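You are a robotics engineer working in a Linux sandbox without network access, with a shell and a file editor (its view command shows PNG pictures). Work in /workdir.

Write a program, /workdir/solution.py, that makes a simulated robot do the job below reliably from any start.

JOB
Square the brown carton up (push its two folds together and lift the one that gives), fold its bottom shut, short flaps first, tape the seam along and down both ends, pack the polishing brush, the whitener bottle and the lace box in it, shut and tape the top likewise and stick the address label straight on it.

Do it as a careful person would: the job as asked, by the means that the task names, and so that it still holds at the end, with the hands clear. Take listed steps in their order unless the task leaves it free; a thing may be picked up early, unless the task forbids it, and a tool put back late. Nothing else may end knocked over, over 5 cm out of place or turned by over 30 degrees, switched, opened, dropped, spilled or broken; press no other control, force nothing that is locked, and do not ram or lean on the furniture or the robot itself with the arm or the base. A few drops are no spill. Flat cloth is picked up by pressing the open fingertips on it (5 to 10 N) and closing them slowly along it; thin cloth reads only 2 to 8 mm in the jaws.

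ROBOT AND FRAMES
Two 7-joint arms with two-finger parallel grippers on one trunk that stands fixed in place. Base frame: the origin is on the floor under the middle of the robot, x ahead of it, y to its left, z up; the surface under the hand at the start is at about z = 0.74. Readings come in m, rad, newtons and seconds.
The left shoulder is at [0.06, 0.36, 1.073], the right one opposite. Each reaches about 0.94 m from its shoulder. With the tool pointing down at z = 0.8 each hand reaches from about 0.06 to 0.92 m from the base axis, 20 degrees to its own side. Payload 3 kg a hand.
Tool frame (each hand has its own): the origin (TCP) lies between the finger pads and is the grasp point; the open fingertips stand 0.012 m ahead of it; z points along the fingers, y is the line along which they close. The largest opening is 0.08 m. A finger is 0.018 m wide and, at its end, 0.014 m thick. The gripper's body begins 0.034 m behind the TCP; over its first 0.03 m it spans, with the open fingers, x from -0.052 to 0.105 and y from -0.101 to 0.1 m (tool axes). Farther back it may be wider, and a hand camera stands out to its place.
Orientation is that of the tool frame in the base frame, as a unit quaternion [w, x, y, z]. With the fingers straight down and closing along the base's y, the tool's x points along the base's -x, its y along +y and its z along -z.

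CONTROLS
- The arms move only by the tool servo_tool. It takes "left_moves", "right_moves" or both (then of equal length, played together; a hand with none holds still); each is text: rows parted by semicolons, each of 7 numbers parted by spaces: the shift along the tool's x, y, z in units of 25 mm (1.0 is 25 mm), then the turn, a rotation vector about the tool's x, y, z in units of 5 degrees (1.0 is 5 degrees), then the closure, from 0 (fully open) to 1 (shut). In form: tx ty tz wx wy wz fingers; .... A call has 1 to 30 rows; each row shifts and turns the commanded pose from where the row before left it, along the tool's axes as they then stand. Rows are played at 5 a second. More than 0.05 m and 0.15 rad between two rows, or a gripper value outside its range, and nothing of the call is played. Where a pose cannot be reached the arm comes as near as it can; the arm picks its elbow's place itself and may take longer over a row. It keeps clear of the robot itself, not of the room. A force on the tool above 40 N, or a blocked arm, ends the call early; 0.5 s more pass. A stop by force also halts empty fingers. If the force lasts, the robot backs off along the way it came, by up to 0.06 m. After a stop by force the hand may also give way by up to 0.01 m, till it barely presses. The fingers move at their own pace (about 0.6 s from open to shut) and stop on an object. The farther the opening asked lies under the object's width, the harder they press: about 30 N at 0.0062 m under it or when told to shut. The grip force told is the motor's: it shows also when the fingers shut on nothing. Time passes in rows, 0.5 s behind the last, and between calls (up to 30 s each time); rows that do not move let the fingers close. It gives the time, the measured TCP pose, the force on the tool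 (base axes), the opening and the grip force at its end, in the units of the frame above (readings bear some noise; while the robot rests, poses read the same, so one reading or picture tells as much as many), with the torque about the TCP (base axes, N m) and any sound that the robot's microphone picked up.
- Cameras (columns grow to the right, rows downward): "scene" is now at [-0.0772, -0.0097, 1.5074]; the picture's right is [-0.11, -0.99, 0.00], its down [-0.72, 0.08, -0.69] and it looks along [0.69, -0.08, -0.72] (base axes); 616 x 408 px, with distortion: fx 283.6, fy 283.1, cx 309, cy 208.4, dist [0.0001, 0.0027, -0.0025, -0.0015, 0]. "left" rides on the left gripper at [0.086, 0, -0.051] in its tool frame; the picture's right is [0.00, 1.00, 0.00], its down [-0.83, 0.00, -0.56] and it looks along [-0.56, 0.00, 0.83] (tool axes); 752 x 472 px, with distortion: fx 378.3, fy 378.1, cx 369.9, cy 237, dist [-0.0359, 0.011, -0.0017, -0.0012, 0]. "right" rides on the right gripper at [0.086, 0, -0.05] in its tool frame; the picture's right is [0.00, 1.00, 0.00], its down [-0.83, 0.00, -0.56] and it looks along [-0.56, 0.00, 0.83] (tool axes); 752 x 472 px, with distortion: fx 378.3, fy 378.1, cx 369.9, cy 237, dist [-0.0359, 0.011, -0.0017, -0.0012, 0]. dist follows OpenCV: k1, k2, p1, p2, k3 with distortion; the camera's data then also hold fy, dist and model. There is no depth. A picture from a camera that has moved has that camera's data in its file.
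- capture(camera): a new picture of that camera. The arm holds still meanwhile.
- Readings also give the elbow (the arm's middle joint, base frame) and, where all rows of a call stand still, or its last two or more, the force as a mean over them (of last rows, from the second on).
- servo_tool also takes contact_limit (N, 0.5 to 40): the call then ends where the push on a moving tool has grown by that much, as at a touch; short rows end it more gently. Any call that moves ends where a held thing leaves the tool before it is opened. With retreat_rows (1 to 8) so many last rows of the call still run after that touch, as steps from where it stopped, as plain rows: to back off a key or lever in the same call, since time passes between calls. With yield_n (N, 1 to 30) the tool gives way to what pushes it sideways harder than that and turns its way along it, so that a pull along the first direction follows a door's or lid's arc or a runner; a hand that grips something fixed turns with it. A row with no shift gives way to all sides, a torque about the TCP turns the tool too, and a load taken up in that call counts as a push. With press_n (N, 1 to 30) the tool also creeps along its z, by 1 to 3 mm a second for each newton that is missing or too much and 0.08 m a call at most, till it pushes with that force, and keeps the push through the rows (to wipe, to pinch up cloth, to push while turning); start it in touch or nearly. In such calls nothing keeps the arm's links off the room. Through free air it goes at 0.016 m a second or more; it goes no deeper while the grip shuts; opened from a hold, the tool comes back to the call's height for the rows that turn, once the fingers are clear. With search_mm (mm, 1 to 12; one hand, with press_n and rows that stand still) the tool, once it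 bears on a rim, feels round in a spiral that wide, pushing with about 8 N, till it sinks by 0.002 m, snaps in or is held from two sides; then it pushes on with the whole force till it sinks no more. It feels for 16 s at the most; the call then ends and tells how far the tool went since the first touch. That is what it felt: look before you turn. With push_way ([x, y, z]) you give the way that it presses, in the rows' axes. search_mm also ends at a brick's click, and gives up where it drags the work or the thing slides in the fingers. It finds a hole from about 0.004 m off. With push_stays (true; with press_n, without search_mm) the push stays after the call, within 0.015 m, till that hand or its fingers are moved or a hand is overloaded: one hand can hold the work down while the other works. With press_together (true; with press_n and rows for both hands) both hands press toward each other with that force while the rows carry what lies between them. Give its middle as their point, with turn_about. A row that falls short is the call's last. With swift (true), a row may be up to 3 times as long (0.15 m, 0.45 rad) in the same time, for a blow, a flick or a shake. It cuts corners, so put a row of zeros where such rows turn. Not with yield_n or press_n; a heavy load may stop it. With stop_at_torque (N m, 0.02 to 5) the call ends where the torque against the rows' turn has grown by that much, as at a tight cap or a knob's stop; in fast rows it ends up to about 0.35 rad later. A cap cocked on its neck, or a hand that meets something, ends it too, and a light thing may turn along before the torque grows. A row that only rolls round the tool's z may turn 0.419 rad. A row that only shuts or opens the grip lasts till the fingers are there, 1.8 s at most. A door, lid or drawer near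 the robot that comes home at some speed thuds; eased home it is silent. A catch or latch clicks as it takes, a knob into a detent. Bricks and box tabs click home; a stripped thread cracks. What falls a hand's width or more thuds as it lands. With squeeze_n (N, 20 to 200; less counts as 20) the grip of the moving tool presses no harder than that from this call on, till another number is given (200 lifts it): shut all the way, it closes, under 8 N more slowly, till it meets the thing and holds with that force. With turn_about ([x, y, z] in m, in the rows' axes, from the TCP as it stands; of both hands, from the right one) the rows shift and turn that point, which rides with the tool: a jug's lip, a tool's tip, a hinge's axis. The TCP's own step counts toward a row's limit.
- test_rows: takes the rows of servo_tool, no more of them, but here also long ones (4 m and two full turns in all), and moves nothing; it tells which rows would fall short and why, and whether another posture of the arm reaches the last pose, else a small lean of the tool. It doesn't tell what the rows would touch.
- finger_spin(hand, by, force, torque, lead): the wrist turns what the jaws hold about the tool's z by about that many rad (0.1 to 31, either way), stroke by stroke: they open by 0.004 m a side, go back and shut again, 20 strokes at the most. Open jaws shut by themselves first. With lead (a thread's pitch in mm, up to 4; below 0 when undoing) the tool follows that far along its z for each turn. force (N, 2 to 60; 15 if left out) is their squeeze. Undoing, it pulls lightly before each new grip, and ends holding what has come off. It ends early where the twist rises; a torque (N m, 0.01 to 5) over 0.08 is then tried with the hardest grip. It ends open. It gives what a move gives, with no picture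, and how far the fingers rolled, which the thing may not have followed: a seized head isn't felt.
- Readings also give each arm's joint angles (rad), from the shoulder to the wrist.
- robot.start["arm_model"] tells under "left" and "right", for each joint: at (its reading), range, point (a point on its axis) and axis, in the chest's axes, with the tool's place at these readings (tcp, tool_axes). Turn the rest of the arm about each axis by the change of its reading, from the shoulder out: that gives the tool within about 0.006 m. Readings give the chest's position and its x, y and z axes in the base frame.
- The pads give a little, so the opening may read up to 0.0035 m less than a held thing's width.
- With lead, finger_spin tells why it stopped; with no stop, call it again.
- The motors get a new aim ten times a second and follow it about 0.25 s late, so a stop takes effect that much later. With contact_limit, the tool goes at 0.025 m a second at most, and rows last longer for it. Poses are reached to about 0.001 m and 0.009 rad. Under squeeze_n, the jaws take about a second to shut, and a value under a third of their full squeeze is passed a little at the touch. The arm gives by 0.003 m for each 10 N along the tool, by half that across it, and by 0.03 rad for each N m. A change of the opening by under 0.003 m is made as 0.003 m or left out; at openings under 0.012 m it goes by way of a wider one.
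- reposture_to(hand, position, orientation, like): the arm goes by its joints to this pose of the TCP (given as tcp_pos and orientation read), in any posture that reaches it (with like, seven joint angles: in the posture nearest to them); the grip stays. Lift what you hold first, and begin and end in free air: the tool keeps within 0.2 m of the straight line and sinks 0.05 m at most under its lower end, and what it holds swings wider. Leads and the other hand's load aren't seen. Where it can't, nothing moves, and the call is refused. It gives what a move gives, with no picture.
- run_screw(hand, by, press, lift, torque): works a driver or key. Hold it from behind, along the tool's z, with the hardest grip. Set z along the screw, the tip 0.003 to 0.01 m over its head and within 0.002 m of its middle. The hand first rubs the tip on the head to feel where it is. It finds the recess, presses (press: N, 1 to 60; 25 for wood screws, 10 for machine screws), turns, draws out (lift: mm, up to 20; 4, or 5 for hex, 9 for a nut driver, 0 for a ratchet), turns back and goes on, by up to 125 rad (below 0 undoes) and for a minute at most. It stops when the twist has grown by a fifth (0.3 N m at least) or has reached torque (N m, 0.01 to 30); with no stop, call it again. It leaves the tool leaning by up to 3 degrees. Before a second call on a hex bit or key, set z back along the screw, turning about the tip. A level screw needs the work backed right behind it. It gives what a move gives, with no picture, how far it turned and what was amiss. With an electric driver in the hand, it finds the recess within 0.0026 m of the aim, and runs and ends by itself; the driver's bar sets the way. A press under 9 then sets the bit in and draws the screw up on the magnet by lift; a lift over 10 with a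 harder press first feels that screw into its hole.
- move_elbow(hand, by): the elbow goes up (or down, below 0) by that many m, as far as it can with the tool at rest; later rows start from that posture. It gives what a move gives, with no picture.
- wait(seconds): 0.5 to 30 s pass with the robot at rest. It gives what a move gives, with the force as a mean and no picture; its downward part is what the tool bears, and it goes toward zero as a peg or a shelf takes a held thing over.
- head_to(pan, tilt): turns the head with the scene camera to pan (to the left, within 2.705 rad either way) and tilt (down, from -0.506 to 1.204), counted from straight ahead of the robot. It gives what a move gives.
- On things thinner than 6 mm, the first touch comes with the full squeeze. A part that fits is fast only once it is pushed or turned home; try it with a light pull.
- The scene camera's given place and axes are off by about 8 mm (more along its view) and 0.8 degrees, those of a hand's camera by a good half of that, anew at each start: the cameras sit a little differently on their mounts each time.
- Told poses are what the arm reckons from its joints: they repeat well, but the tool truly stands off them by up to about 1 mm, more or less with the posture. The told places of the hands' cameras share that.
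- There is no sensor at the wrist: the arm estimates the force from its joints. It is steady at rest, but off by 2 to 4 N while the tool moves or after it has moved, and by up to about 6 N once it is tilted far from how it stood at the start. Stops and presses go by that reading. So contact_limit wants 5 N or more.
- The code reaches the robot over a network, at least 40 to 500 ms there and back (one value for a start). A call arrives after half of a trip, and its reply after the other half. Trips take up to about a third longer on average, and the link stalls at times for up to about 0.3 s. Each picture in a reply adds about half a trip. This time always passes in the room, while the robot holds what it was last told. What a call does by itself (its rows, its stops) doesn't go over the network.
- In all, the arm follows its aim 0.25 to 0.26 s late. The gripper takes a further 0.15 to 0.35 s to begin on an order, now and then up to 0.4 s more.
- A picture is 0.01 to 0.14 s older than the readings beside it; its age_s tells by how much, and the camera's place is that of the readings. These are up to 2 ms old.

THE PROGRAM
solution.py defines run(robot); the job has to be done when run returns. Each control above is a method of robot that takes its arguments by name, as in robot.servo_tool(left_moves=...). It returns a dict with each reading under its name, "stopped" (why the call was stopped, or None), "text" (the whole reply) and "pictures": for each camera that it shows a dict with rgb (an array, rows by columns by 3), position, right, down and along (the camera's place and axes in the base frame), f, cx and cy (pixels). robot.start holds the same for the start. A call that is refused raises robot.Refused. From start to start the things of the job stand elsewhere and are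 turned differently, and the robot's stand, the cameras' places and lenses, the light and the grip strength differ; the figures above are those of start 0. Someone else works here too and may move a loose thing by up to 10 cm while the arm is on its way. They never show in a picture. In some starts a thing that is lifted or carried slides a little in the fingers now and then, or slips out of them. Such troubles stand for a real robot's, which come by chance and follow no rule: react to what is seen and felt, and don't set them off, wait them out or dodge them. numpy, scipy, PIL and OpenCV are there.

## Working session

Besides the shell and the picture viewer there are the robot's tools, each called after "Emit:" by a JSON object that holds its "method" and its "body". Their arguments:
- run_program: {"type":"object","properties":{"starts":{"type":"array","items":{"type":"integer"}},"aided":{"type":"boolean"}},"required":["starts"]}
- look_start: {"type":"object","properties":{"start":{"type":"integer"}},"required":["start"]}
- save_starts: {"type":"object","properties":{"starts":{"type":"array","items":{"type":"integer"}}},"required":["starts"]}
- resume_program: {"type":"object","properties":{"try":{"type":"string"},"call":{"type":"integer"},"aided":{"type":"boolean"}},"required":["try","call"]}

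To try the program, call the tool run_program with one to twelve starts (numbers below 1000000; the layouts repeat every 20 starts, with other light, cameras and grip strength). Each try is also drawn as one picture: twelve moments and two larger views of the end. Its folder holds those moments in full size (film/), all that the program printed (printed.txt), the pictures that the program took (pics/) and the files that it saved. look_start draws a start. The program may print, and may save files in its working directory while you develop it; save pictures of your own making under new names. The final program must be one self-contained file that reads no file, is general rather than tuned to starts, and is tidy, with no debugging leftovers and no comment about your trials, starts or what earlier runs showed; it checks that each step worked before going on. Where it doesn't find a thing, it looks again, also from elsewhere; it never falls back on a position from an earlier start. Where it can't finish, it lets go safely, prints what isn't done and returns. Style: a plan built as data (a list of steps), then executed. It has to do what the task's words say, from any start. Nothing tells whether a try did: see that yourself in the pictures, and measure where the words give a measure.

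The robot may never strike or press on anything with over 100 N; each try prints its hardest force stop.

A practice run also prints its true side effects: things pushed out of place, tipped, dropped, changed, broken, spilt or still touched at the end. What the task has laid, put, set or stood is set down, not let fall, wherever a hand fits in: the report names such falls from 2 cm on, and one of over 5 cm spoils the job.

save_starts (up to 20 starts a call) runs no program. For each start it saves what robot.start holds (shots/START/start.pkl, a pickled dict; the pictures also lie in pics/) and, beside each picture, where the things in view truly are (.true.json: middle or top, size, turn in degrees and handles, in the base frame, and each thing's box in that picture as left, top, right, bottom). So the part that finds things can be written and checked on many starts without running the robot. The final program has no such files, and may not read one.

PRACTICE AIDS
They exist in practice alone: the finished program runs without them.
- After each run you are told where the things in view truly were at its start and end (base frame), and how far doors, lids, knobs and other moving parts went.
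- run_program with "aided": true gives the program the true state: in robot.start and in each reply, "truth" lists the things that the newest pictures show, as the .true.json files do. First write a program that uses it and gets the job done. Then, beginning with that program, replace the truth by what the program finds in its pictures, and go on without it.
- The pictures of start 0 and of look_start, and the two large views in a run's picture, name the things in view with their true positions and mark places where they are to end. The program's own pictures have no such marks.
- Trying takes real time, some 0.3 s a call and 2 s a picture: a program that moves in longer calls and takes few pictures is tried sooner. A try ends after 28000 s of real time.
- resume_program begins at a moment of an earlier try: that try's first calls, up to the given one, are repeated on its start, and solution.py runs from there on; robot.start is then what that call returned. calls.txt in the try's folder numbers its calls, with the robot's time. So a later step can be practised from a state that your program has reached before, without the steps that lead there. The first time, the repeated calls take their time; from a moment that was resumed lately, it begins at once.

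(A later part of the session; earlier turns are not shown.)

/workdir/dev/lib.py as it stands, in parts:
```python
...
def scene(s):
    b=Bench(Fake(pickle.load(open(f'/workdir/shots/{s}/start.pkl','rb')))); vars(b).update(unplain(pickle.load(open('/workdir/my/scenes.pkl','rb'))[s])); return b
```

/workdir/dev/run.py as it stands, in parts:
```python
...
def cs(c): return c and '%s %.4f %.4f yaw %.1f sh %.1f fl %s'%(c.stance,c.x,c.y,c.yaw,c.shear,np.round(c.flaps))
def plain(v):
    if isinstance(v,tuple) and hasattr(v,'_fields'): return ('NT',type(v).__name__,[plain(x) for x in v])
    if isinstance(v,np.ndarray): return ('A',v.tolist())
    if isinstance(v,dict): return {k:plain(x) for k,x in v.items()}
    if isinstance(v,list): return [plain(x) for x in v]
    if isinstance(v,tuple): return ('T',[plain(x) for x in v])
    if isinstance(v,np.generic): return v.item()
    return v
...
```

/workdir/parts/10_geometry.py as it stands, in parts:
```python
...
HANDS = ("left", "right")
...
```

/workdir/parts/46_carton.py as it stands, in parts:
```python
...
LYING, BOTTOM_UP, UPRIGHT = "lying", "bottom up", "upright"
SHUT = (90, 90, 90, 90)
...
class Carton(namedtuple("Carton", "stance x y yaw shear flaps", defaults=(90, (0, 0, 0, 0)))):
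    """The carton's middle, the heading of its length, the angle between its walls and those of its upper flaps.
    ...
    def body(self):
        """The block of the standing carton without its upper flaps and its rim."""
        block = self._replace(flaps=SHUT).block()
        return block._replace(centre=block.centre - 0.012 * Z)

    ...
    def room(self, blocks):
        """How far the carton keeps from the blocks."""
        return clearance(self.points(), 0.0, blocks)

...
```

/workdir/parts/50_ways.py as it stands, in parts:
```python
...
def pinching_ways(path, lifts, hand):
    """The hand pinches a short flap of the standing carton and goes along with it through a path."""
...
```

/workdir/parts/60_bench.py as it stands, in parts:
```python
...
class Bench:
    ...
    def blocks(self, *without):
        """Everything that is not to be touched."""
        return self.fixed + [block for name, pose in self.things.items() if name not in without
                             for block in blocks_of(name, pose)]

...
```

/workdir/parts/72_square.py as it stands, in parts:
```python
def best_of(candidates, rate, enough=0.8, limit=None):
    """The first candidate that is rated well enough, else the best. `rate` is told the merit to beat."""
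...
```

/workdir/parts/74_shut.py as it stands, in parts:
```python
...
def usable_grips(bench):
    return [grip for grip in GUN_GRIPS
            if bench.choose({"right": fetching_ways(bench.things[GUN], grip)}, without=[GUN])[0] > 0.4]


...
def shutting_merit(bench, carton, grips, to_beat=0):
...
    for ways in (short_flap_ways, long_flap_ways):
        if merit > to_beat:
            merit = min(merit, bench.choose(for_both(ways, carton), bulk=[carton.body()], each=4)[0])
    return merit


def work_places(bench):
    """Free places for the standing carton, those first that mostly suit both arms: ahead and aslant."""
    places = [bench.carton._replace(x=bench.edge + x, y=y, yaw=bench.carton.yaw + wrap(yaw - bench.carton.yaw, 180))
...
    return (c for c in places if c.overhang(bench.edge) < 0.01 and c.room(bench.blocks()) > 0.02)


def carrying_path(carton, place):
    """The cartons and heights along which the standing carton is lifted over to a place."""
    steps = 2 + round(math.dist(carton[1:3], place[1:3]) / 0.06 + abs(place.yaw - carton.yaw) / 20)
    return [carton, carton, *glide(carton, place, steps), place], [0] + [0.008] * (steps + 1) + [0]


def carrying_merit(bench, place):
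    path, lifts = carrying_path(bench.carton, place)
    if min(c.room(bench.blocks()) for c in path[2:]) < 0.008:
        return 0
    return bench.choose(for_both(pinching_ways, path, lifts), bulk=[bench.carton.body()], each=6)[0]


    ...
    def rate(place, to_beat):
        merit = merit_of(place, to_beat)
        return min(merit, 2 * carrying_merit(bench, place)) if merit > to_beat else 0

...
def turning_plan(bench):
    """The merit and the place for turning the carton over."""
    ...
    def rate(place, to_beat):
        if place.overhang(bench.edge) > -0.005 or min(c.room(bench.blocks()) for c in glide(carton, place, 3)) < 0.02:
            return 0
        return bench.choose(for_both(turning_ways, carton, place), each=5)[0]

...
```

```bash
cd /workdir; cat parts/60_bench.py parts/70_steps.py parts/72_square.py
```

```text
# ---------------------------------------------------------------- what is known of the workplace

CAMERA = vec(0.086, 0, -0.05)


def blocks_of(name, pose):
    """Blocks that cover a thing where it stands."""
    def block(x, y, yaw, length, width, height):
        return upright_block(posed(vec(x, y, 0), pose), pose[2] + yaw, length, width, TABLE, TABLE + height)

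    if name == GUN:
        return ([block(0.036, 0.011, yaw, 0.104, 0.06, 0.058) for yaw in (0, 60, 120)]
                + [block(-0.088, -0.017, 0, 0.135, 0.035, 0.048), block(0.115, -0.03, -30, 0.09, 0.04, 0.058)])
    if name == LEAFLET:
        axes = turn(Z, pose[2]) @ turn(Y, 19)
        return [Block(posed(TABLE * Z, pose) + axes @ vec(0.074, 0, 0.15), axes, vec(0.08, 0.215, 0.16))]
    return [block(*{BOX: (0, 0, 0, 0.085, 0.048, 0.03), BRUSH: (0, 0, 0, 0.12, 0.042, 0.038),
                    BOTTLE: (0, 0, 0, 0.04, 0.04, 0.071), LABEL: (0.014, 0, 0, 0.142, 0.12, 0.076)}[name])]


def looking_ways(target, gap):
    """The hand's camera circles over a point."""
    ways = []
    for first in range(0, 360, 45):
        poses = []
        for azimuth in range(first, first + 151, 30):
            R = tool_axes(leaning(heading(azimuth), -17), heading(azimuth))
            poses.append(placed(target - 0.34 * leaning(heading(azimuth), 17), R, CAMERA, gap))
        ways.append(Way(poses))
    return ways


def for_both(ways, *arguments):
    return {hand: ways(*arguments, hand) for hand in HANDS}


class Bench:
    """The robot's knowledge of the table and what is on it, and the means to keep that up to date."""

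    def __init__(self, robot):
        self.robot = robot
        self.hands = Hands(robot)
        self.planner = self.hands.planner
        self.mounts = {camera: np.zeros(6) for camera in ("scene", *HANDS)}
        self.table, self.fixed = None, []
        self.carton, self.maybe = None, []
        self.things = {}

    @property
    def edge(self):
        return self.table.centre[0] - self.table.half[0]

    def blocks(self, *without):
        """Everything that is not to be touched."""
        return self.fixed + [block for name, pose in self.things.items() if name not in without
                             for block in blocks_of(name, pose)]

    def everything(self):
        return self.blocks() + ([self.carton.block()] if self.carton else [])

    # looking

    def view(self, camera="scene"):
        return View(self.robot.capture(camera=camera)["pictures"][camera], self.mounts[camera], self.hands.all_balls())

    def free(self, view):
        """Where a picture shows the table's top, hidden neither by the arms nor by the carton."""
        floor = view.on_level(view.rays, TABLE)
        free = (view.arm_depth > 2) & (np.abs(floor - self.table.centre)[..., :2] < self.table.half[:2] - 0.004).all(2)
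        if self.carton and self.carton.shear > 10:
            free &= ~cv2.dilate(shape_of(view, view.project(self.carton.panels())).astype(np.uint8), np.ones((5, 5))).astype(bool)
        return free

    def sight(self, view, name, near=None, seen=0.7):
        """The best sighting of a thing, or None."""
        for s in sightings(view, KINDS[name], self.free(view)):
            if s.match > 0.55 and s.seen > seen and (near is None or math.dist(s.pose[:2], near[:2]) < 0.16):
                return s
        return None

    def note_room(self, view):
        """Walls behind and to the right of the table, cupboards behind the robot, and the leaflets."""
        self.table = table_top(view)
        right = self.table.centre[1] - self.table.half[1]
        self.fixed = [upright_block((self.edge + 1.2, 0), 0, 1, 4, 0, 2.5),
                      upright_block((0.5, right - 0.52), 0, 4, 1, 0, 2.5),
                      upright_block((self.edge - 0.96, right - 0.05), 0, 1, 1, 0, 2.5)]
        for s in sightings(view, KINDS[LEAFLET], self.free(view)):
            if s.match > 0.7 and s.seen > 0.15 and s.pose[0] > self.edge + 0.3 and abs(s.pose[2]) < 40:
                self.fixed += blocks_of(LEAFLET, s.pose)

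    def aim_head(self, pan=0.0, tilt=0.0):
        self.hands.now = self.robot.head_to(pan=math.atan2(-0.1, self.edge + 0.3) + pan,
                                            tilt=math.atan2(0.7, self.edge + 0.28) + tilt)

    def review(self, view):
        """Notes the new places of things that have been moved, and names them."""
        moved = []
        for name, pose in self.things.items():
            s = self.sight(view, name, pose, seen=0.6)
            if s and math.dist(s.pose[:2], pose[:2]) > 0.012:
                self.things[name] = s.pose
                moved.append(name)
        return moved

    def fit_carton(self, view, guesses, reach):
        fits = [refine_carton(view, guess) for guess in search_carton(view, guesses, reach)]
        return max(fits, key=lambda fit: fit[1], default=(None, 0))

    def expect(self, likeliest, *others):
        """Notes the states that the next move may leave the carton in."""
        self.maybe = [likeliest, self.carton, *others]
        self.carton = likeliest

    def locate(self):
        """Clears the view and finds the carton and the loose things anew."""
        self.hands.park(self.everything())
        view = self.view()
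        carton, score = self.fit_carton(view, self.maybe, 0.035)
        if score < 0.8:
            turned = [c._replace(yaw=c.yaw + yaw) for c in self.maybe for yaw in range(-24, 25, 6)]
            carton, score = max((carton, score), self.fit_carton(view, turned, 0.12), key=lambda fit: fit[1])
        if score < 0.65:
            raise Trouble("the carton is not to be made out")
        self.carton, self.maybe = carton, [carton]
        self.review(view)
        return carton

    def recheck(self):
        """Makes sure that nothing was moved while the arms were on their way."""
        view = self.view()
        shifts = np.array([(x, y, 0) for x in np.arange(-0.11, 0.111, 0.005) for y in np.arange(-0.11, 0.111, 0.005)])
        scores = carton_scores(view, self.carton, shifts)
        here = scores[np.linalg.norm(shifts, axis=1) < 0.008].max()
        moved = self.review(view) + ["carton"] * bool(scores.max() > max(here + 0.1, 0.6))
        if moved:
            raise Trouble("moved meanwhile: " + ", ".join(moved))

    # reaching

    def choose(self, ways, bulk=(), without=(), each=12):
        """The merit and the best choice for each hand that has ways; another hand is taken as parked."""
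        rated = {}
        for h in ways:
            rated[h] = self.planner.rate(h, ways[h], self.blocks(*without), bulk, self.hands.load[h], each)
            if not rated[h]:
                return 0, None
        if len(rated) == 2:
            return self.planner.pair(rated["left"], rated["right"])
        merit, choice = beside(rated[h], *self.hands.parked_balls(OTHER[h]))
        return merit, choice and {h: choice}

    def choose_either(self, ways, **options):
        return max((self.choose({h: ways}, **options) for h in HANDS), key=lambda rated: rated[0])

    def take_up(self, rated, busy=None):
        """Brings the hands to the beginnings of their chosen ways. Gives the ways' poses."""
        if not rated[1]:
            raise Trouble("the arms cannot reach there")
        self.hands.take_up(rated[1], self.everything(), busy)
        return {h: choice.way.poses for h, choice in rated[1].items()}

    def begin(self, rated):
        """Takes up the chosen ways, sets the fingers and looks once more."""
        tracks = self.take_up(rated)
        self.hands.play(tracks, 0, 1, hold=2)
        self.recheck()
        return tracks

# ---------------------------------------------------------------- the steps

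def find_things(bench):
    """Finds the loose things with the head's camera, turning the head where one is missing."""
    seen = {}
    for pan, tilt in ((0, 0), (0.3, 0), (-0.3, 0), (0, 0.25), (0, -0.25)):
        bench.aim_head(pan, tilt)
        view = bench.view()
        if not seen:
            bench.note_room(view)
        for name in (*GOODS, LABEL, GUN):
            if not seen.get(name):
                seen[name] = bench.sight(view, name, seen=0.5)
        if all(seen.values()):
            if pan or tilt:
                bench.aim_head()
            bench.things = {name: s.pose for name, s in seen.items()}
            return seen
    raise Trouble("not found: " + ", ".join(name for name in seen if not seen[name]))


def survey(bench):
    """Finds everything, and sets the three cameras right against each other on the loose things."""
    hands = bench.hands
    bench.note_room(View(bench.robot.start["pictures"]["scene"], bench.mounts["scene"], hands.all_balls()))
    hands.park(bench.blocks())
    seen = {name: [s] for name, s in find_things(bench).items()}
    for hand, names in (("left", (*GOODS, LABEL)), ("right", (GUN,))):
        places = np.array([bench.things[name][:2] for name in names])
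        target = vec(*(places.min(0) + places.max(0)) / 2, TABLE + 0.04)
        poses = bench.take_up(bench.choose({hand: looking_ways(target, OPEN)}))[hand]
        for part in (poses[:1], poses[1:4], poses[4:]):
            hands.move(hand, *part, swing=0.145, hold=1)
            view = bench.view(hand)
            for name in names:
                seen[name] += filter(None, [bench.sight(view, name, bench.things[name])])
    hands.park(bench.blocks())
    view = bench.view()
    for name, first in list(bench.things.items()):
        again = bench.sight(view, name, first, seen=0.5)
        if len(seen[name]) < 3 or not again or math.dist(again.pose[:2], first[:2]) > 0.008:
            del seen[name]
            continue
        period = 360 if name == GUN else 180
        seen[name] = [s._replace(pose=vec(*s.pose[:2], first[2] + wrap(s.pose[2] - first[2], period)))
                      for s in seen[name] + [again]]
    if GUN not in seen or len(seen) < 3:
        raise Trouble("too few things were seen from all sides")
    poses = calibrate(seen, bench.mounts)
    bench.things = {name: poses[name] if name in poses else getattr(bench.sight(view, name, seen=0.5), "pose", pose)
                    for name, pose in bench.things.items()}
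    bench.note_room(view)
    between_y = (bench.things[LABEL][1] + bench.things[GUN][1]) / 2
    guesses = [Carton(LYING, bench.edge + 0.2, between_y, yaw, 2) for yaw in range(-135, -44, 3)]
    bench.carton, score = bench.fit_carton(view, guesses, 0.16)
    if score < 0.7:
        raise Trouble("the flat carton is not to be seen")
    bench.maybe = [bench.carton]


def best_of(candidates, rate, enough=0.8, limit=None):
    """The first candidate that is rated well enough, else the best. `rate` is told the merit to beat."""
    best = (0, None)
    for candidate in itertools.islice(candidates, limit):
        best = max(best, (rate(candidate, best[0]), candidate), key=lambda rated: rated[0])
        if best[0] >= enough:
            break
    return best


def slides(bench):
    """Free paths along which the flat carton can be slid, the shortest first."""
    carton, blocks = bench.carton, bench.blocks()
    outline = carton._replace(x=0, y=0, yaw=0).points()
    needed = min(0.012, carton.room(blocks) - 0.001)
    queue, met = [(0, (0, 0, 0), [])], {(0, 0, 0)}
    while queue:
        far, cell, path = heapq.heappop(queue)
        here = carton.with_numbers(carton.numbers() + np.pad(vec(0.015, 0.015, 5) * cell, (0, 5)))
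        room = clearance(posed(outline, here[1:4]), 0.0, blocks)
        if room < needed or here.x < bench.edge + 0.07 or far > 0.35:
            continue
        if room > 0.012:
            yield path + [here]
        for step in itertools.product((-1, 0, 1), repeat=3):
            beyond = tuple(np.add(cell, step))
            if beyond not in met:
                met.add(beyond)
                heapq.heappush(queue, (far + 0.015 * np.linalg.norm(step), beyond, path + [here]))


def opened(flat):
    x, y, _ = flat.middle - 0.003 * flat.along
    return flat._replace(x=x, y=y, shear=22)


def standing_plan(bench, carton, each=12):
    """The merit, the choice and the goal for standing the lying carton up."""
    plans = [(0, None, None)]
    for further in (0, 0.05, -0.05):
        goal = Carton(BOTTOM_UP, *(carton.middle + further * carton.across)[:2], carton.yaw, 40)
        if goal.room(bench.blocks()) > 0.02 and goal.overhang(bench.edge) < -0.01:
            plans.append((*bench.choose_either(standing_ways(carton, goal), each=each), goal))
    return max(plans, key=lambda plan: plan[0])


def opening_merit(bench, flat, to_beat=0):
    if min(flat.x - 0.1, flat.x - flat.along[0] * (LENGTH + WIDTH) / 2) < bench.edge:
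        return 0
    merit = bench.choose(for_both(opening_ways, flat), each=6)[0]
    return min(merit, standing_plan(bench, opened(flat), each=3)[0]) if merit > to_beat else 0


def slide_clear(bench):
    """Slides the flat carton to where the hands can open it and stand it up."""
    hands = bench.hands

    def rate(path, to_beat):
        merit = opening_merit(bench, path[-1], to_beat)
        return min(merit, 2 * bench.choose(for_both(dragging_ways, path), each=4)[0]) if merit > to_beat else 0

    for _ in range(4):
        if bench.carton.shear > 15 or opening_merit(bench, bench.carton) > 0.45:
            return
        merit, path = best_of(slides(bench), rate, 0.9)
        if not path:
            raise Trouble("there is no room to open the carton")
        if len(path) == 1:
            return
        tracks = bench.begin(bench.choose(for_both(dragging_ways, path)))
        bench.expect(path[-1], *path[1:-1:3])
        hands.follow({h: [shifted(poses[1], 0.012 * Z)] for h, poses in tracks.items()})
        hands.play(tracks, 1, 2, step=0.004, hold=1)
        hands.play(tracks, 2, -1, step=0.012, swing=0.05, hold=1)
        hands.play(tracks, -1)
        bench.locate()
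    raise Trouble("the flat carton did not follow the fingers")


def open_carton(bench):
    hands, flat = bench.hands, bench.carton
    if flat.shear > 15:
        return
    tracks = bench.begin(bench.choose(for_both(opening_ways, flat)))
    bench.expect(opened(flat), *(opened(flat)._replace(shear=shear) for shear in (10, 15, 20, 30, 35, 40)))
    hands.play(tracks, 1, 2, step=0.025, hold=1)
    hands.play(tracks, 2, 3, step=0.004, hold=1)
    hands.play(tracks, 3, 7, step=0.005)
    hands.play(tracks, 7, 14, step=0.012, hold=8)
    hands.play(tracks, 14, step=0.025)
    if bench.locate().shear < 15:
        raise Trouble("the carton did not open")


def stand_up(bench):
    hands, lying = bench.hands, bench.carton
    if lying.stance != LYING:
        return
    *rated, goal = standing_plan(bench, lying)
    tracks = bench.begin(rated)
    bench.expect(goal, *(goal._replace(shear=shear) for shear in (28, 34, 46, 52, 60)))
    hands.play(tracks, 1, 4, step=0.02)
    hands.play(tracks, 4, 13, step=0.012, hold=3)
    check_pinch(hands, tracks)
    hands.play(tracks, 13, -2, step=0.015, hold=2)
    hands.play(tracks, -2, -1, hold=3)
    hands.play(tracks, -1)
    if bench.locate().stance == LYING:
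        raise Trouble("the carton did not stand up")


def check_pinch(hands, tracks):
    for hand in tracks:
        if not 0.0012 < hands.gap(hand) < 0.007:
            raise Trouble(f"the {hand} hand missed the flap")


def carry(bench, path, lifts, hold_at=None):
    """Both hands pinch the short flaps and take the standing carton through a path."""
    hands = bench.hands
    tracks = bench.begin(bench.choose(for_both(pinching_ways, path, lifts), bulk=[bench.carton.body()]))
    bench.expect(path[-1], *(path[-1]._replace(shear=shear) for shear in (66, 74, 82, 98, 106)))
    hands.play(tracks, 1, 2, step=0.02)
    hands.play(tracks, 2, 3, hold=4)
    check_pinch(hands, tracks)
    if hold_at:
        hands.play(tracks, 3, 3 + hold_at, step=0.015, swing=0.1, hold=5)
    hands.play(tracks, 3 + (hold_at or 0), -2, step=0.015, swing=0.1, hold=2)
    hands.play(tracks, -2, -1, hold=3)
    hands.play(tracks, -1)
    return bench.locate()


def places_near(bench, carton, reach, yaws):
    """Free places for the standing carton, the nearest first."""
    steps = np.arange(-reach, reach + 0.001, 0.025)
    places = [carton._replace(x=carton.x + x, y=carton.y + y, yaw=carton.yaw + yaw) for x in steps for y in steps for yaw in yaws]
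    places.sort(key=lambda c: math.dist(c[1:3], carton[1:3]) + 0.001 * abs(c.yaw - carton.yaw))
    return (c for c in places if c.overhang(bench.edge) < -0.012 and c.room(bench.blocks()) > 0.02)


def true_up(bench):
    """Shears the standing carton past the square by as much as it springs back."""
    spring = 45
    for _ in range(4):
        carton = bench.carton
        if abs(carton.shear - 90) < 2.5:
            return
        peak = 90 + math.copysign(spring, 90 - carton.shear)

        def path_to(place):
            square = place._replace(shear=90)
            return [carton, *glide(carton, square, 5), *glide(square, square._replace(shear=peak), 4),
                    *glide(square._replace(shear=peak), square, 4)]

        def rate(place, to_beat):
            path = path_to(place)
            if min(c.room(bench.blocks()) for c in path[2:]) < 0.012 or max(c.overhang(bench.edge) for c in path) > 0.01:
                return 0
            return bench.choose(for_both(pinching_ways, path, [0] * len(path)), each=6)[0]

        place = best_of(places_near(bench, carton._replace(shear=90), 0.1, (0, -15, 15, -30, 30)), rate, limit=150)[1]
        if not place:
            raise Trouble("there is no room to square the carton")
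        path = path_to(place)
        carry(bench, path, [0] + [0.003] * (len(path) - 2) + [0], hold_at=9)
    raise Trouble("the carton does not stay square")
```

```bash
cd /workdir; cat parts/74_shut.py parts/80_plan.py dev/run.py mk.py dev/lib.py dev/sub.py dev/lg.py dev/par.sh dev/f7.py
```

```text
def fold_short_flaps(bench):
    hands, carton = bench.hands, bench.carton
    if min(carton.flaps[1::2]) > 82:
        return
    tracks = bench.begin(bench.choose(for_both(short_flap_ways, carton), bulk=[carton.body()]))
    bench.expect(*(carton._replace(flaps=(carton.flaps[0], angle, carton.flaps[2], angle)) for angle in (96, 84, 72, 108)))
    hands.play(tracks, 1, 2, step=0.025)
    hands.play(tracks, 2, 8, step=0.01)
    hands.play(tracks, 8, 9, step=0.004)
    hands.wait(6)
    hands.play(tracks, 9, step=0.025)
    if min(bench.locate().flaps[1::2]) < 82:
        raise Trouble("the short flaps do not stay down")


def fold_long_flaps(bench):
    hands, carton = bench.hands, bench.carton
    if min(carton.flaps[::2]) > 36:
        return
    tracks = bench.begin(bench.choose(for_both(long_flap_ways, carton), bulk=[carton.body()]))
    bench.expect(*(carton._replace(flaps=(angle, 90, angle, 90)) for angle in (48, 38, 58, 25)))
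    hands.play(tracks, 1, 3, step=0.02)
    hands.play(tracks, 3, 8, step=0.008)
    hands.wait(5)
    hands.play(tracks, 8, step=0.02)
    if min(bench.locate().flaps[::2]) < 36:
        raise Trouble("the long flaps do not stay folded")


def usable_grips(bench):
    return [grip for grip in GUN_GRIPS
            if bench.choose({"right": fetching_ways(bench.things[GUN], grip)}, without=[GUN])[0] > 0.4]


def tape_plan(bench, carton, grips, each=12, to_beat=0):
    """The merit, the gun's way, and the other hand's ways to hold the carton ahead of the gun and behind it."""
    shut, blocks = carton._replace(flaps=SHUT), bench.blocks(GUN)
    guns = [choice for grip in grips
            for choice in bench.planner.rate("right", tape_ways(shut, grip), blocks, [shut.block()], gun_load(grip), each)]
    holds, best = {}, (to_beat, None)
    for gun in varied(sorted(guns, key=lambda choice: -choice.merit), 8):
        way, (centres, radii) = gun.way.side, gun.balls
        rated = [(gun.merit, gun)]
        for phase, ways in ((slice(HANDOVER + 1), holding_ways), (slice(RESUME, None), steadying_ways)):
            if min(merit for merit, _ in rated) > best[0]:
                if (way, ways) not in holds:
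                    holds[way, ways] = bench.planner.rate("left", ways(shut, way), blocks, [shut.block()], each=each // 8 + 1)
                rated.append(beside(holds[way, ways], centres[phase], radii))
        merits, choices = zip(*rated)
        if min(merits) > best[0]:
            best = min(merits), choices
    return best if best[1] else (0, None)


def shutting_merit(bench, carton, grips, to_beat=0):
    merit = tape_plan(bench, carton, grips, 20, to_beat)[0]
    for ways in (short_flap_ways, long_flap_ways):
        if merit > to_beat:
            merit = min(merit, bench.choose(for_both(ways, carton), bulk=[carton.body()], each=4)[0])
    return merit


def work_places(bench):
    """Free places for the standing carton, those first that mostly suit both arms: ahead and aslant."""
    places = [bench.carton._replace(x=bench.edge + x, y=y, yaw=bench.carton.yaw + wrap(yaw - bench.carton.yaw, 180))
              for x in np.arange(0.11, 0.32, 0.03) for y in np.arange(-0.36, 0.05, 0.04) for yaw in range(0, 180, 10)]
    places.sort(key=lambda c: math.hypot(c.x - 0.5, c.y + 0.18) + 0.003 * abs(wrap(c.yaw - 25, 180)))
    return (c for c in places if c.overhang(bench.edge) < 0.01 and c.room(bench.blocks()) > 0.02)


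def carrying_path(carton, place):
    """The cartons and heights along which the standing carton is lifted over to a place."""
    steps = 2 + round(math.dist(carton[1:3], place[1:3]) / 0.06 + abs(place.yaw - carton.yaw) / 20)
    return [carton, carton, *glide(carton, place, steps), place], [0] + [0.008] * (steps + 1) + [0]


def carrying_merit(bench, place):
    path, lifts = carrying_path(bench.carton, place)
    if min(c.room(bench.blocks()) for c in path[2:]) < 0.008:
        return 0
    return bench.choose(for_both(pinching_ways, path, lifts), bulk=[bench.carton.body()], each=6)[0]


def find_work_place(bench, merit_of):
    def rate(place, to_beat):
        merit = merit_of(place, to_beat)
        return min(merit, 2 * carrying_merit(bench, place)) if merit > to_beat else 0

    return best_of(work_places(bench), rate, 0.85, limit=400)


def turning_plan(bench):
    """The merit and the place for turning the carton over."""
    carton = bench.carton
    places = [carton._replace(x=bench.edge + x, y=y, yaw=90 * quarter + skew)
              for x in np.arange(0.12, 0.3, 0.03) for y in np.arange(-0.38, -0.05, 0.04) for skew in (0, -12, 12)
              for quarter in (math.floor(carton.yaw / 90), math.floor(carton.yaw / 90) + 1)]
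    places.sort(key=lambda c: math.dist(c[1:3], carton[1:3]) + 0.002 * abs(c.yaw - carton.yaw))

    def rate(place, to_beat):
        if place.overhang(bench.edge) > -0.005 or min(c.room(bench.blocks()) for c in glide(carton, place, 3)) < 0.02:
            return 0
        return bench.choose(for_both(turning_ways, carton, place), each=5)[0]

    return best_of(places, rate)

# ---------------------------------------------------------------- the plan

PLAN = [
    ("find the things", survey, ()),
    ("slide the flat carton clear", slide_clear, ()),
    ("open the carton", open_carton, ()),
    ("stand it bottom up", stand_up, ()),
    ("square it", true_up, ()),
]


# ---- development harness
import pickle,base64,time,traceback,json
np.set_printoptions(precision=3,suppress=True,linewidth=200)
class Proxy:
    def __init__(s,r): s.r=r; s.start=r.start; s.Refused=r.Refused; s.T={}; s.log=open('log.txt','w'); s.t=r.start.get('time_s',0)
    def __getattr__(s,n):
        f=getattr(s.r,n)
        def g(**k):
            o=f(**k); s.t=o.get('time_s',s.t)
            if o.get('truth'): s.T={t['name']:t for t in o['truth']}
            extra=[l for l in o['text'].split('\n') if l and not l.startswith(("left","right","chest","head","time_s","truth"))]
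            print('%.1f'%s.t,n,{a:(b.count(';')+1 if isinstance(b,str) and 'moves' in a else b) for a,b in k.items() if a not in('position','orientation','like')},*('%s p%s F%s g%.1f/%.0f'%(h[0],o.get(h+'_tcp_pos'),o.get(h+'_contact_force'),1000*o.get(h+'_finger_gap',0),o.get(h+'_grasp_force',0)) for h in HANDS if n!='capture'),str(extra)[:300] if n!='capture' else brief(s.T),file=s.log,flush=True)
            return o
        return g
def brief(T):
    c=T.get("brown carton",{})
    return '%s %s/%s '%(c.get('centre'),c.get('yaw'),c.get('tilt'))+" ".join("".join(w[0] for w in n.split()[2:]).upper()+"=%.0f"%t["now"] for n,t in T.items() if ("flap" in n and abs(t["now"])>2) or "left wall" in n)
def cs(c): return c and '%s %.4f %.4f yaw %.1f sh %.1f fl %s'%(c.stance,c.x,c.y,c.yaw,c.shear,np.round(c.flaps))
def plain(v):
    if isinstance(v,tuple) and hasattr(v,'_fields'): return ('NT',type(v).__name__,[plain(x) for x in v])
    if isinstance(v,np.ndarray): return ('A',v.tolist())
    if isinstance(v,dict): return {k:plain(x) for k,x in v.items()}
    if isinstance(v,list): return [plain(x) for x in v]
    if isinstance(v,tuple): return ('T',[plain(x) for x in v])
    if isinstance(v,np.generic): return v.item()
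    return v
def unplain(v):
    if isinstance(v,tuple): return globals()[v[1]](*map(unplain,v[2])) if v[0]=='NT' else np.array(v[1]) if v[0]=='A' else tuple(map(unplain,v[1]))
    if isinstance(v,dict): return {k:unplain(x) for k,x in v.items()}
    if isinstance(v,list): return [unplain(x) for x in v]
    return v
def save(b,k):
    st={a:v for a,v in vars(b).items() if a not in('robot','hands','planner')}
    open('state%02d.txt'%k,'w').write(repr(dict(t=b.robot.t,bench=plain(st),aim=plain(b.hands.aim),load=plain(b.hands.load),model=b.robot.start['arm_model'])))
def restore(robot,S):
    robot.start['arm_model']=S['model']
    if 'left_tcp_pos' not in robot.start or 'chest position' not in robot.start: robot.start.update(robot.wait(seconds=0.5))
    b=Bench(robot); vars(b).update(unplain(S['bench'])); b.hands.aim=unplain(S['aim'])
    b.hands.load={h:(np.array(l[0]).reshape(-1,3),np.array(l[1])) for h,l in unplain(S['load']).items()}
    return b
_View=View.__init__
def _view(self,picture,mount,balls,n=[0]):
    _View(self,picture,mount,balls); n[0]+=1
    pickle.dump(({k:(cv2.imencode('.png',v)[1] if k=='rgb' else v) for k,v in picture.items()},mount.copy(),balls),open('view%03d.pkl'%n[0],'wb'))
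View.__init__=_view
def run(robot):
    robot=Proxy(robot)
    b=restore(robot,STATE) if STATE else Bench(robot)
    for k,(text,act,args) in list(enumerate(PLAN))[FIRST:LAST]:
        t0,c0=time.time(),time.process_time()
        print('##',k,text,file=robot.log,flush=True)
        try: ok=carry_out(b,text,act,args) if RETRY else (act(b,*args),True)[1]
        except Exception as e:
            ok=False; print('FAILED',k,text,repr(e)[:300],[f'{f.name}:{f.lineno}' for f in traceback.extract_tb(e.__traceback__)][1:6])
        print(k,text[:22],'t=%.0f real %.0f cpu %.0f'%(robot.t,time.time()-t0,time.process_time()-c0),cs(b.carton),'|',brief(robot.T))
        if not ok:
            robot.capture(camera='scene'); return
        save(b,k+1)
#!/usr/bin/env python3
# mk.py [from RUN] FIRST LAST [retry] [extra.py] : development solution.py
import sys,glob,re,py_compile,os
os.chdir('/workdir'); a=sys.argv[1:]; state='None'
if a[0]=='from':
    run=glob.glob('runs/%s*'%a[1])[0]; a=a[2:]
    state=open(glob.glob(run+'/**/state%02d.txt'%int(a[0]),recursive=True)[0]).read(); t=eval(state)['t']
    L=[l for l in open(run+'/calls.txt') if re.search(r'(?<![\d.])%s(?!\d)'%re.escape('%.1f'%t),l[:40])]
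    print(run,t,[l[:60] for l in L])
src=''.join(open(f).read() for f in sorted(glob.glob('parts/[0-8]*.py')))+open('dev/run.py').read()
src+='\nFIRST,LAST,RETRY=%s,%s,%s\nSTATE=%s\n'%(a[0],a[1],'retry' in a,state)
for x in a[2:]:
    if x.endswith('.py'): src+=open(x).read()
open('solution.py','w').write(src); py_compile.compile('solution.py',doraise=True)
import pickle,json,glob,sys,time
exec(''.join(open(f).read() for f in sorted(glob.glob('/workdir/parts/[0-8]*.py'))))
np.set_printoptions(precision=3,suppress=True,linewidth=220)
_r=open('/workdir/dev/run.py').read()
exec(_r[_r.index('def cs('):_r.index('def save(')])
def truth(s):
    T={}
    for f in glob.glob(f'/workdir/shots/{s%20}/pics/*.true.json'):
        for t in json.load(open(f))['things']: T[t['name'].replace('red ','')]=t
    return T
def loadview(f,mounts=None):
    p,m,b=pickle.load(open(f,'rb')); p['rgb']=cv2.imdecode(p['rgb'],1)
    cam='scene' if p['rgb'].shape[1]<700 else ('left' if np.linalg.norm(b[0][8:8+40]-p['position'],axis=1).min()<0.03 else 'right')
    v=View(p,mounts[cam] if mounts else m,b); v.name=cam
    K=np.array([[p['f'],0,p['cx']],[0,p['fy'],p['cy']],[0,0,1]]); v.rgb=cv2.undistort(p['rgb'],K,np.array(p['dist']))
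    return v
def state(run,k): return unplain(eval(open(glob.glob(f'/workdir/runs/{run}*/state%02d.txt'%k)[0]).read())['bench'])
def up(v,z): return cv2.resize(v.rgb,None,fx=z,fy=z,interpolation=cv2.INTER_CUBIC)
def px(q,z): return ((q+.5)*z-.5).round().astype(np.int32)
def draw(v,im,c,z,col=(0,255,0)):
    for q in v.project(edge_pieces(v,c)[0](c)): cv2.line(im,tuple(px(q[0],z)),tuple(px(q[-1],z)),col)
def sheet(ims,cols):
    h=max(i.shape[0] for i in ims); w=max(i.shape[1] for i in ims); W=np.zeros((h*((len(ims)+cols-1)//cols),w*cols,3),np.uint8)
    for k,i in enumerate(ims): W[h*(k//cols):h*(k//cols)+i.shape[0],w*(k%cols):w*(k%cols)+i.shape[1]]=i
    cv2.imwrite('/workdir/my/m.png',W[...,::-1])
class Fake:
    def __init__(s,d): s.start=d
def scene(s):
    b=Bench(Fake(pickle.load(open(f'/workdir/shots/{s}/start.pkl','rb')))); vars(b).update(unplain(pickle.load(open('/workdir/my/scenes.pkl','rb'))[s])); return b
import os; os.chdir('/workdir')
def sub(p,a,b,n=1):
    import glob
    p=glob.glob('parts/%s*'%p)[0] if '/' not in p else p
    s=open(p).read(); assert a in s,(p,a); assert n==0 or s.count(a)==n,(p,s.count(a),a); open(p,'w').write(s.replace(a,b))
#!/usr/bin/env python3
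# lg.py RUN STEP [STEP2]: compact log
import sys,re,glob
d=sorted(glob.glob('/workdir/runs/%s*'%sys.argv[1]))[0]; on=False; a=int(sys.argv[2]); b=int(sys.argv[3]) if len(sys.argv)>3 else a
for l in open(d+'/log.txt'):
    if l.startswith('##'): on=a<=int(l.split()[1])<=b
    if on:
        l=re.sub(r"'(left|right)_moves': ",lambda m:m[1][0].upper(),l); l=re.sub(r'(\d\.\d{3})\d+',r'\1',l); l=l.replace('servo_tool ','').replace("reposture_to {'hand': ","rp ").replace(', ',' ').replace(' []','').replace("{'camera': ",'').replace('0.','.')
        print(l.rstrip()[:int(sys.argv[4]) if len(sys.argv)>4 else 230])
#!/bin/bash
# par.sh script [layouts] : run on all layouts in two processes
f=$1; shift; L=(${@:-$(seq 0 19)}); A=(); B=()
for i in "${!L[@]}"; do if ((i%2)); then B+=(${L[$i]}); else A+=(${L[$i]}); fi; done
export OMP_NUM_THREADS=1 OPENBLAS_NUM_THREADS=1
(timeout 550 python3 $f ${A[@]} > /workdir/my/a.txt 2>&1 & timeout 550 python3 $f ${B[@]} > /workdir/my/b.txt 2>&1; wait); cat /workdir/my/a.txt /workdir/my/b.txt | sed 's/np.float64//g' | sort -s -n -k1,1
exec(open('/workdir/dev/lib.py').read())
for s in map(int,sys.argv[1:]):
    b=scene(s); G=usable_grips(b)
    b.carton=Carton(BOTTOM_UP,b.edge+0.2,-0.28,-80)
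    for st in (BOTTOM_UP,UPRIGHT):
        t0=time.time(); n=[0]
        def mo(p,tb): n[0]+=1; return shutting_merit(b,p,G,tb)
        m,c=best_of(work_places(b),mo,0.8,300)
        if not c: print(s,st,'none'); break
        ch=tape_plan(b,c,G,40)[1]; t1=time.time(); cm=carrying_merit(b,c); tu=(0,None)
        if st==BOTTOM_UP:
            b.carton=c._replace(flaps=SHUT); tu=turning_plan(b); b.carton=(tu[1] or c)._replace(stance=UPRIGHT,flaps=(0,)*4)
        print(s,st[:2],'e%.2f'%b.edge,'n',n,'m %.2f'%m,'x %.2f y %.2f yaw %.0f'%(c.x-b.edge,c.y,c.yaw),ch and ('trav %.0f'%((c.yaw+90-90*ch[0].way.side)%360),ch[0].way.cost,[g is ch[0].way.note for g in GUN_GRIPS].index(True)),'carry %.2f'%cm,'t %.0f'%(t1-t0),tu[1] and 'turn %.2f %.2f %.2f %.0f t %.0f'%(tu[0],tu[1].x-b.edge,tu[1].y,tu[1].yaw,time.time()-t1),flush=True)
```

```bash
cd /workdir; cat > dev/f9.py <<'E'
exec(open('/workdir/dev/lib.py').read())
for s in map(int,sys.argv[1:]):
    b=scene(s); G=usable_grips(b)
    b.carton=Carton(BOTTOM_UP,b.edge+0.2,-0.28,-80)
    out=[]
    for st in (BOTTOM_UP,UPRIGHT):
        def mo(p,tb): return shutting_merit(b,p,G,tb)
        m,c=best_of(work_places(b),mo,0.8,300)
        if not c: print(s,st,'none'); break
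        path,l=carrying_path(b.carton,c)
        cm=carrying_merit(b,c)
        out.append((b.carton,c))
        print(s,st[:2],'from',cs(b.carton)[9:35],'to',cs(c)[9:35],'m %.2f carry %.2f room %.3f'%(m,cm,min(x.room(b.blocks()) for x in path[2:])),[ (h,[round(ch.merit,2) for ch in b.planner.rate(h,pinching_ways(path,l,h),b.blocks(),[b.carton.body()],each=12)[:1]]) for h in HANDS],flush=True)
        if st==BOTTOM_UP:
            b.carton=c._replace(flaps=SHUT); tu=turning_plan(b); b.carton=(tu[1] or c)._replace(stance=UPRIGHT,flaps=(0,)*4)
    pickle.dump(plain(out),open(f'/workdir/my/places{s}.pkl','wb'))
E
dev/par.sh dev/f9.py 0 3 7 11 12 14 18 19
```

```text
0 bo from  0.5840 -0.2800 yaw -80.0  to  0.5240 -0.2000 yaw -150.0 m 0.76 carry 1.21 room 0.029 [('left', [(1.18)]), ('right', [(1.43)])]
0 up from .5640 -0.1800 yaw -180.0 s to .5240 -0.2400 yaw -150.0 s m 0.76 carry 0.00 room 0.050 [('left', [(1.25)]), ('right', [(1.4)])]
3 bo from  0.4360 -0.2800 yaw -80.0  to  0.4960 -0.2800 yaw -130.0 m 0.62 carry 1.24 room 0.027 [('left', [(1.22)]), ('right', [(1.28)])]
3 up from .4160 -0.3000 yaw -90.0 sh to .4360 -0.2800 yaw -140.0 s m 0.79 carry 0.07 room 0.053 [('left', [(1.29)]), ('right', [(1.25)])]
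7 bo from  0.4880 -0.2800 yaw -80.0  to  0.4880 -0.2000 yaw -130.0 m 0.84 carry 1.22 room 0.056 [('left', [(1.34)]), ('right', [(1.36)])]
7 up from .4980 -0.1800 yaw -192.0 s to .4580 -0.2000 yaw -160.0 s m 0.81 carry 0.22 room 0.050 [('left', [(1.37)]), ('right', [(1.42)])]
11 bo from  0.5880 -0.2800 yaw -80.0  to  0.5280 -0.1600 yaw -150.0 m 0.92 carry 1.26 room 0.030 [('left', [(1.24)]), ('right', [(1.43)])]
11 up from .5680 -0.1800 yaw -180.0 s to .5280 -0.2400 yaw -140.0 s m 0.99 carry 0.00 room 0.058 [('left', [(1.19)]), ('right', [(1.41)])]
12 bo from  0.4360 -0.2800 yaw -80.0  to  0.3760 -0.1600 yaw 0.0 sh m 1.07 carry 0.20 room 0.045 [('left', [(1.38)]), ('right', [(1.25)])]
12 up from .4160 -0.1800 yaw 0.0 sh 9 to .4360 -0.1600 yaw 30.0 sh  m 0.84 carry 0.11 room 0.025 [('left', [(1.37)]), ('right', [(1.43)])]
14 bo from  0.5880 -0.2800 yaw -80.0  to  0.5280 -0.2000 yaw -150.0 m 0.72 carry 1.17 room 0.026 [('left', [(1.17)]), ('right', [(1.43)])]
14 up from .5980 -0.2600 yaw -180.0 s to .5280 -0.2400 yaw -150.0 s m 0.86 carry 0.00 room 0.064 [('left', [(1.23)]), ('right', [(1.41)])]
18 bo from  0.4360 -0.2800 yaw -80.0  to  0.3760 -0.0800 yaw -170.0 m 0.75 carry 0.45 room 0.036 [('left', [(1.38)]), ('right', [(1.28)])]
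18 up from .3860 -0.1000 yaw -180.0 s to .4060 -0.1600 yaw -130.0 s m 0.95 carry 0.00 room 0.065 [('left', [(1.38)]), ('right', [(1.42)])]
19 bo from  0.6840 -0.2800 yaw -80.0  to  0.6540 -0.2000 yaw -30.0  m 0.66 carry 0.00 room 0.033 [('left', []), ('right', [(1.41)])]
19 up from .6340 -0.2600 yaw -12.0 sh to .6840 -0.2000 yaw -30.0 sh m 0.62 carry 0.00 room 0.026 [('left', [(1.24)]), ('right', [(1.38)])]
```

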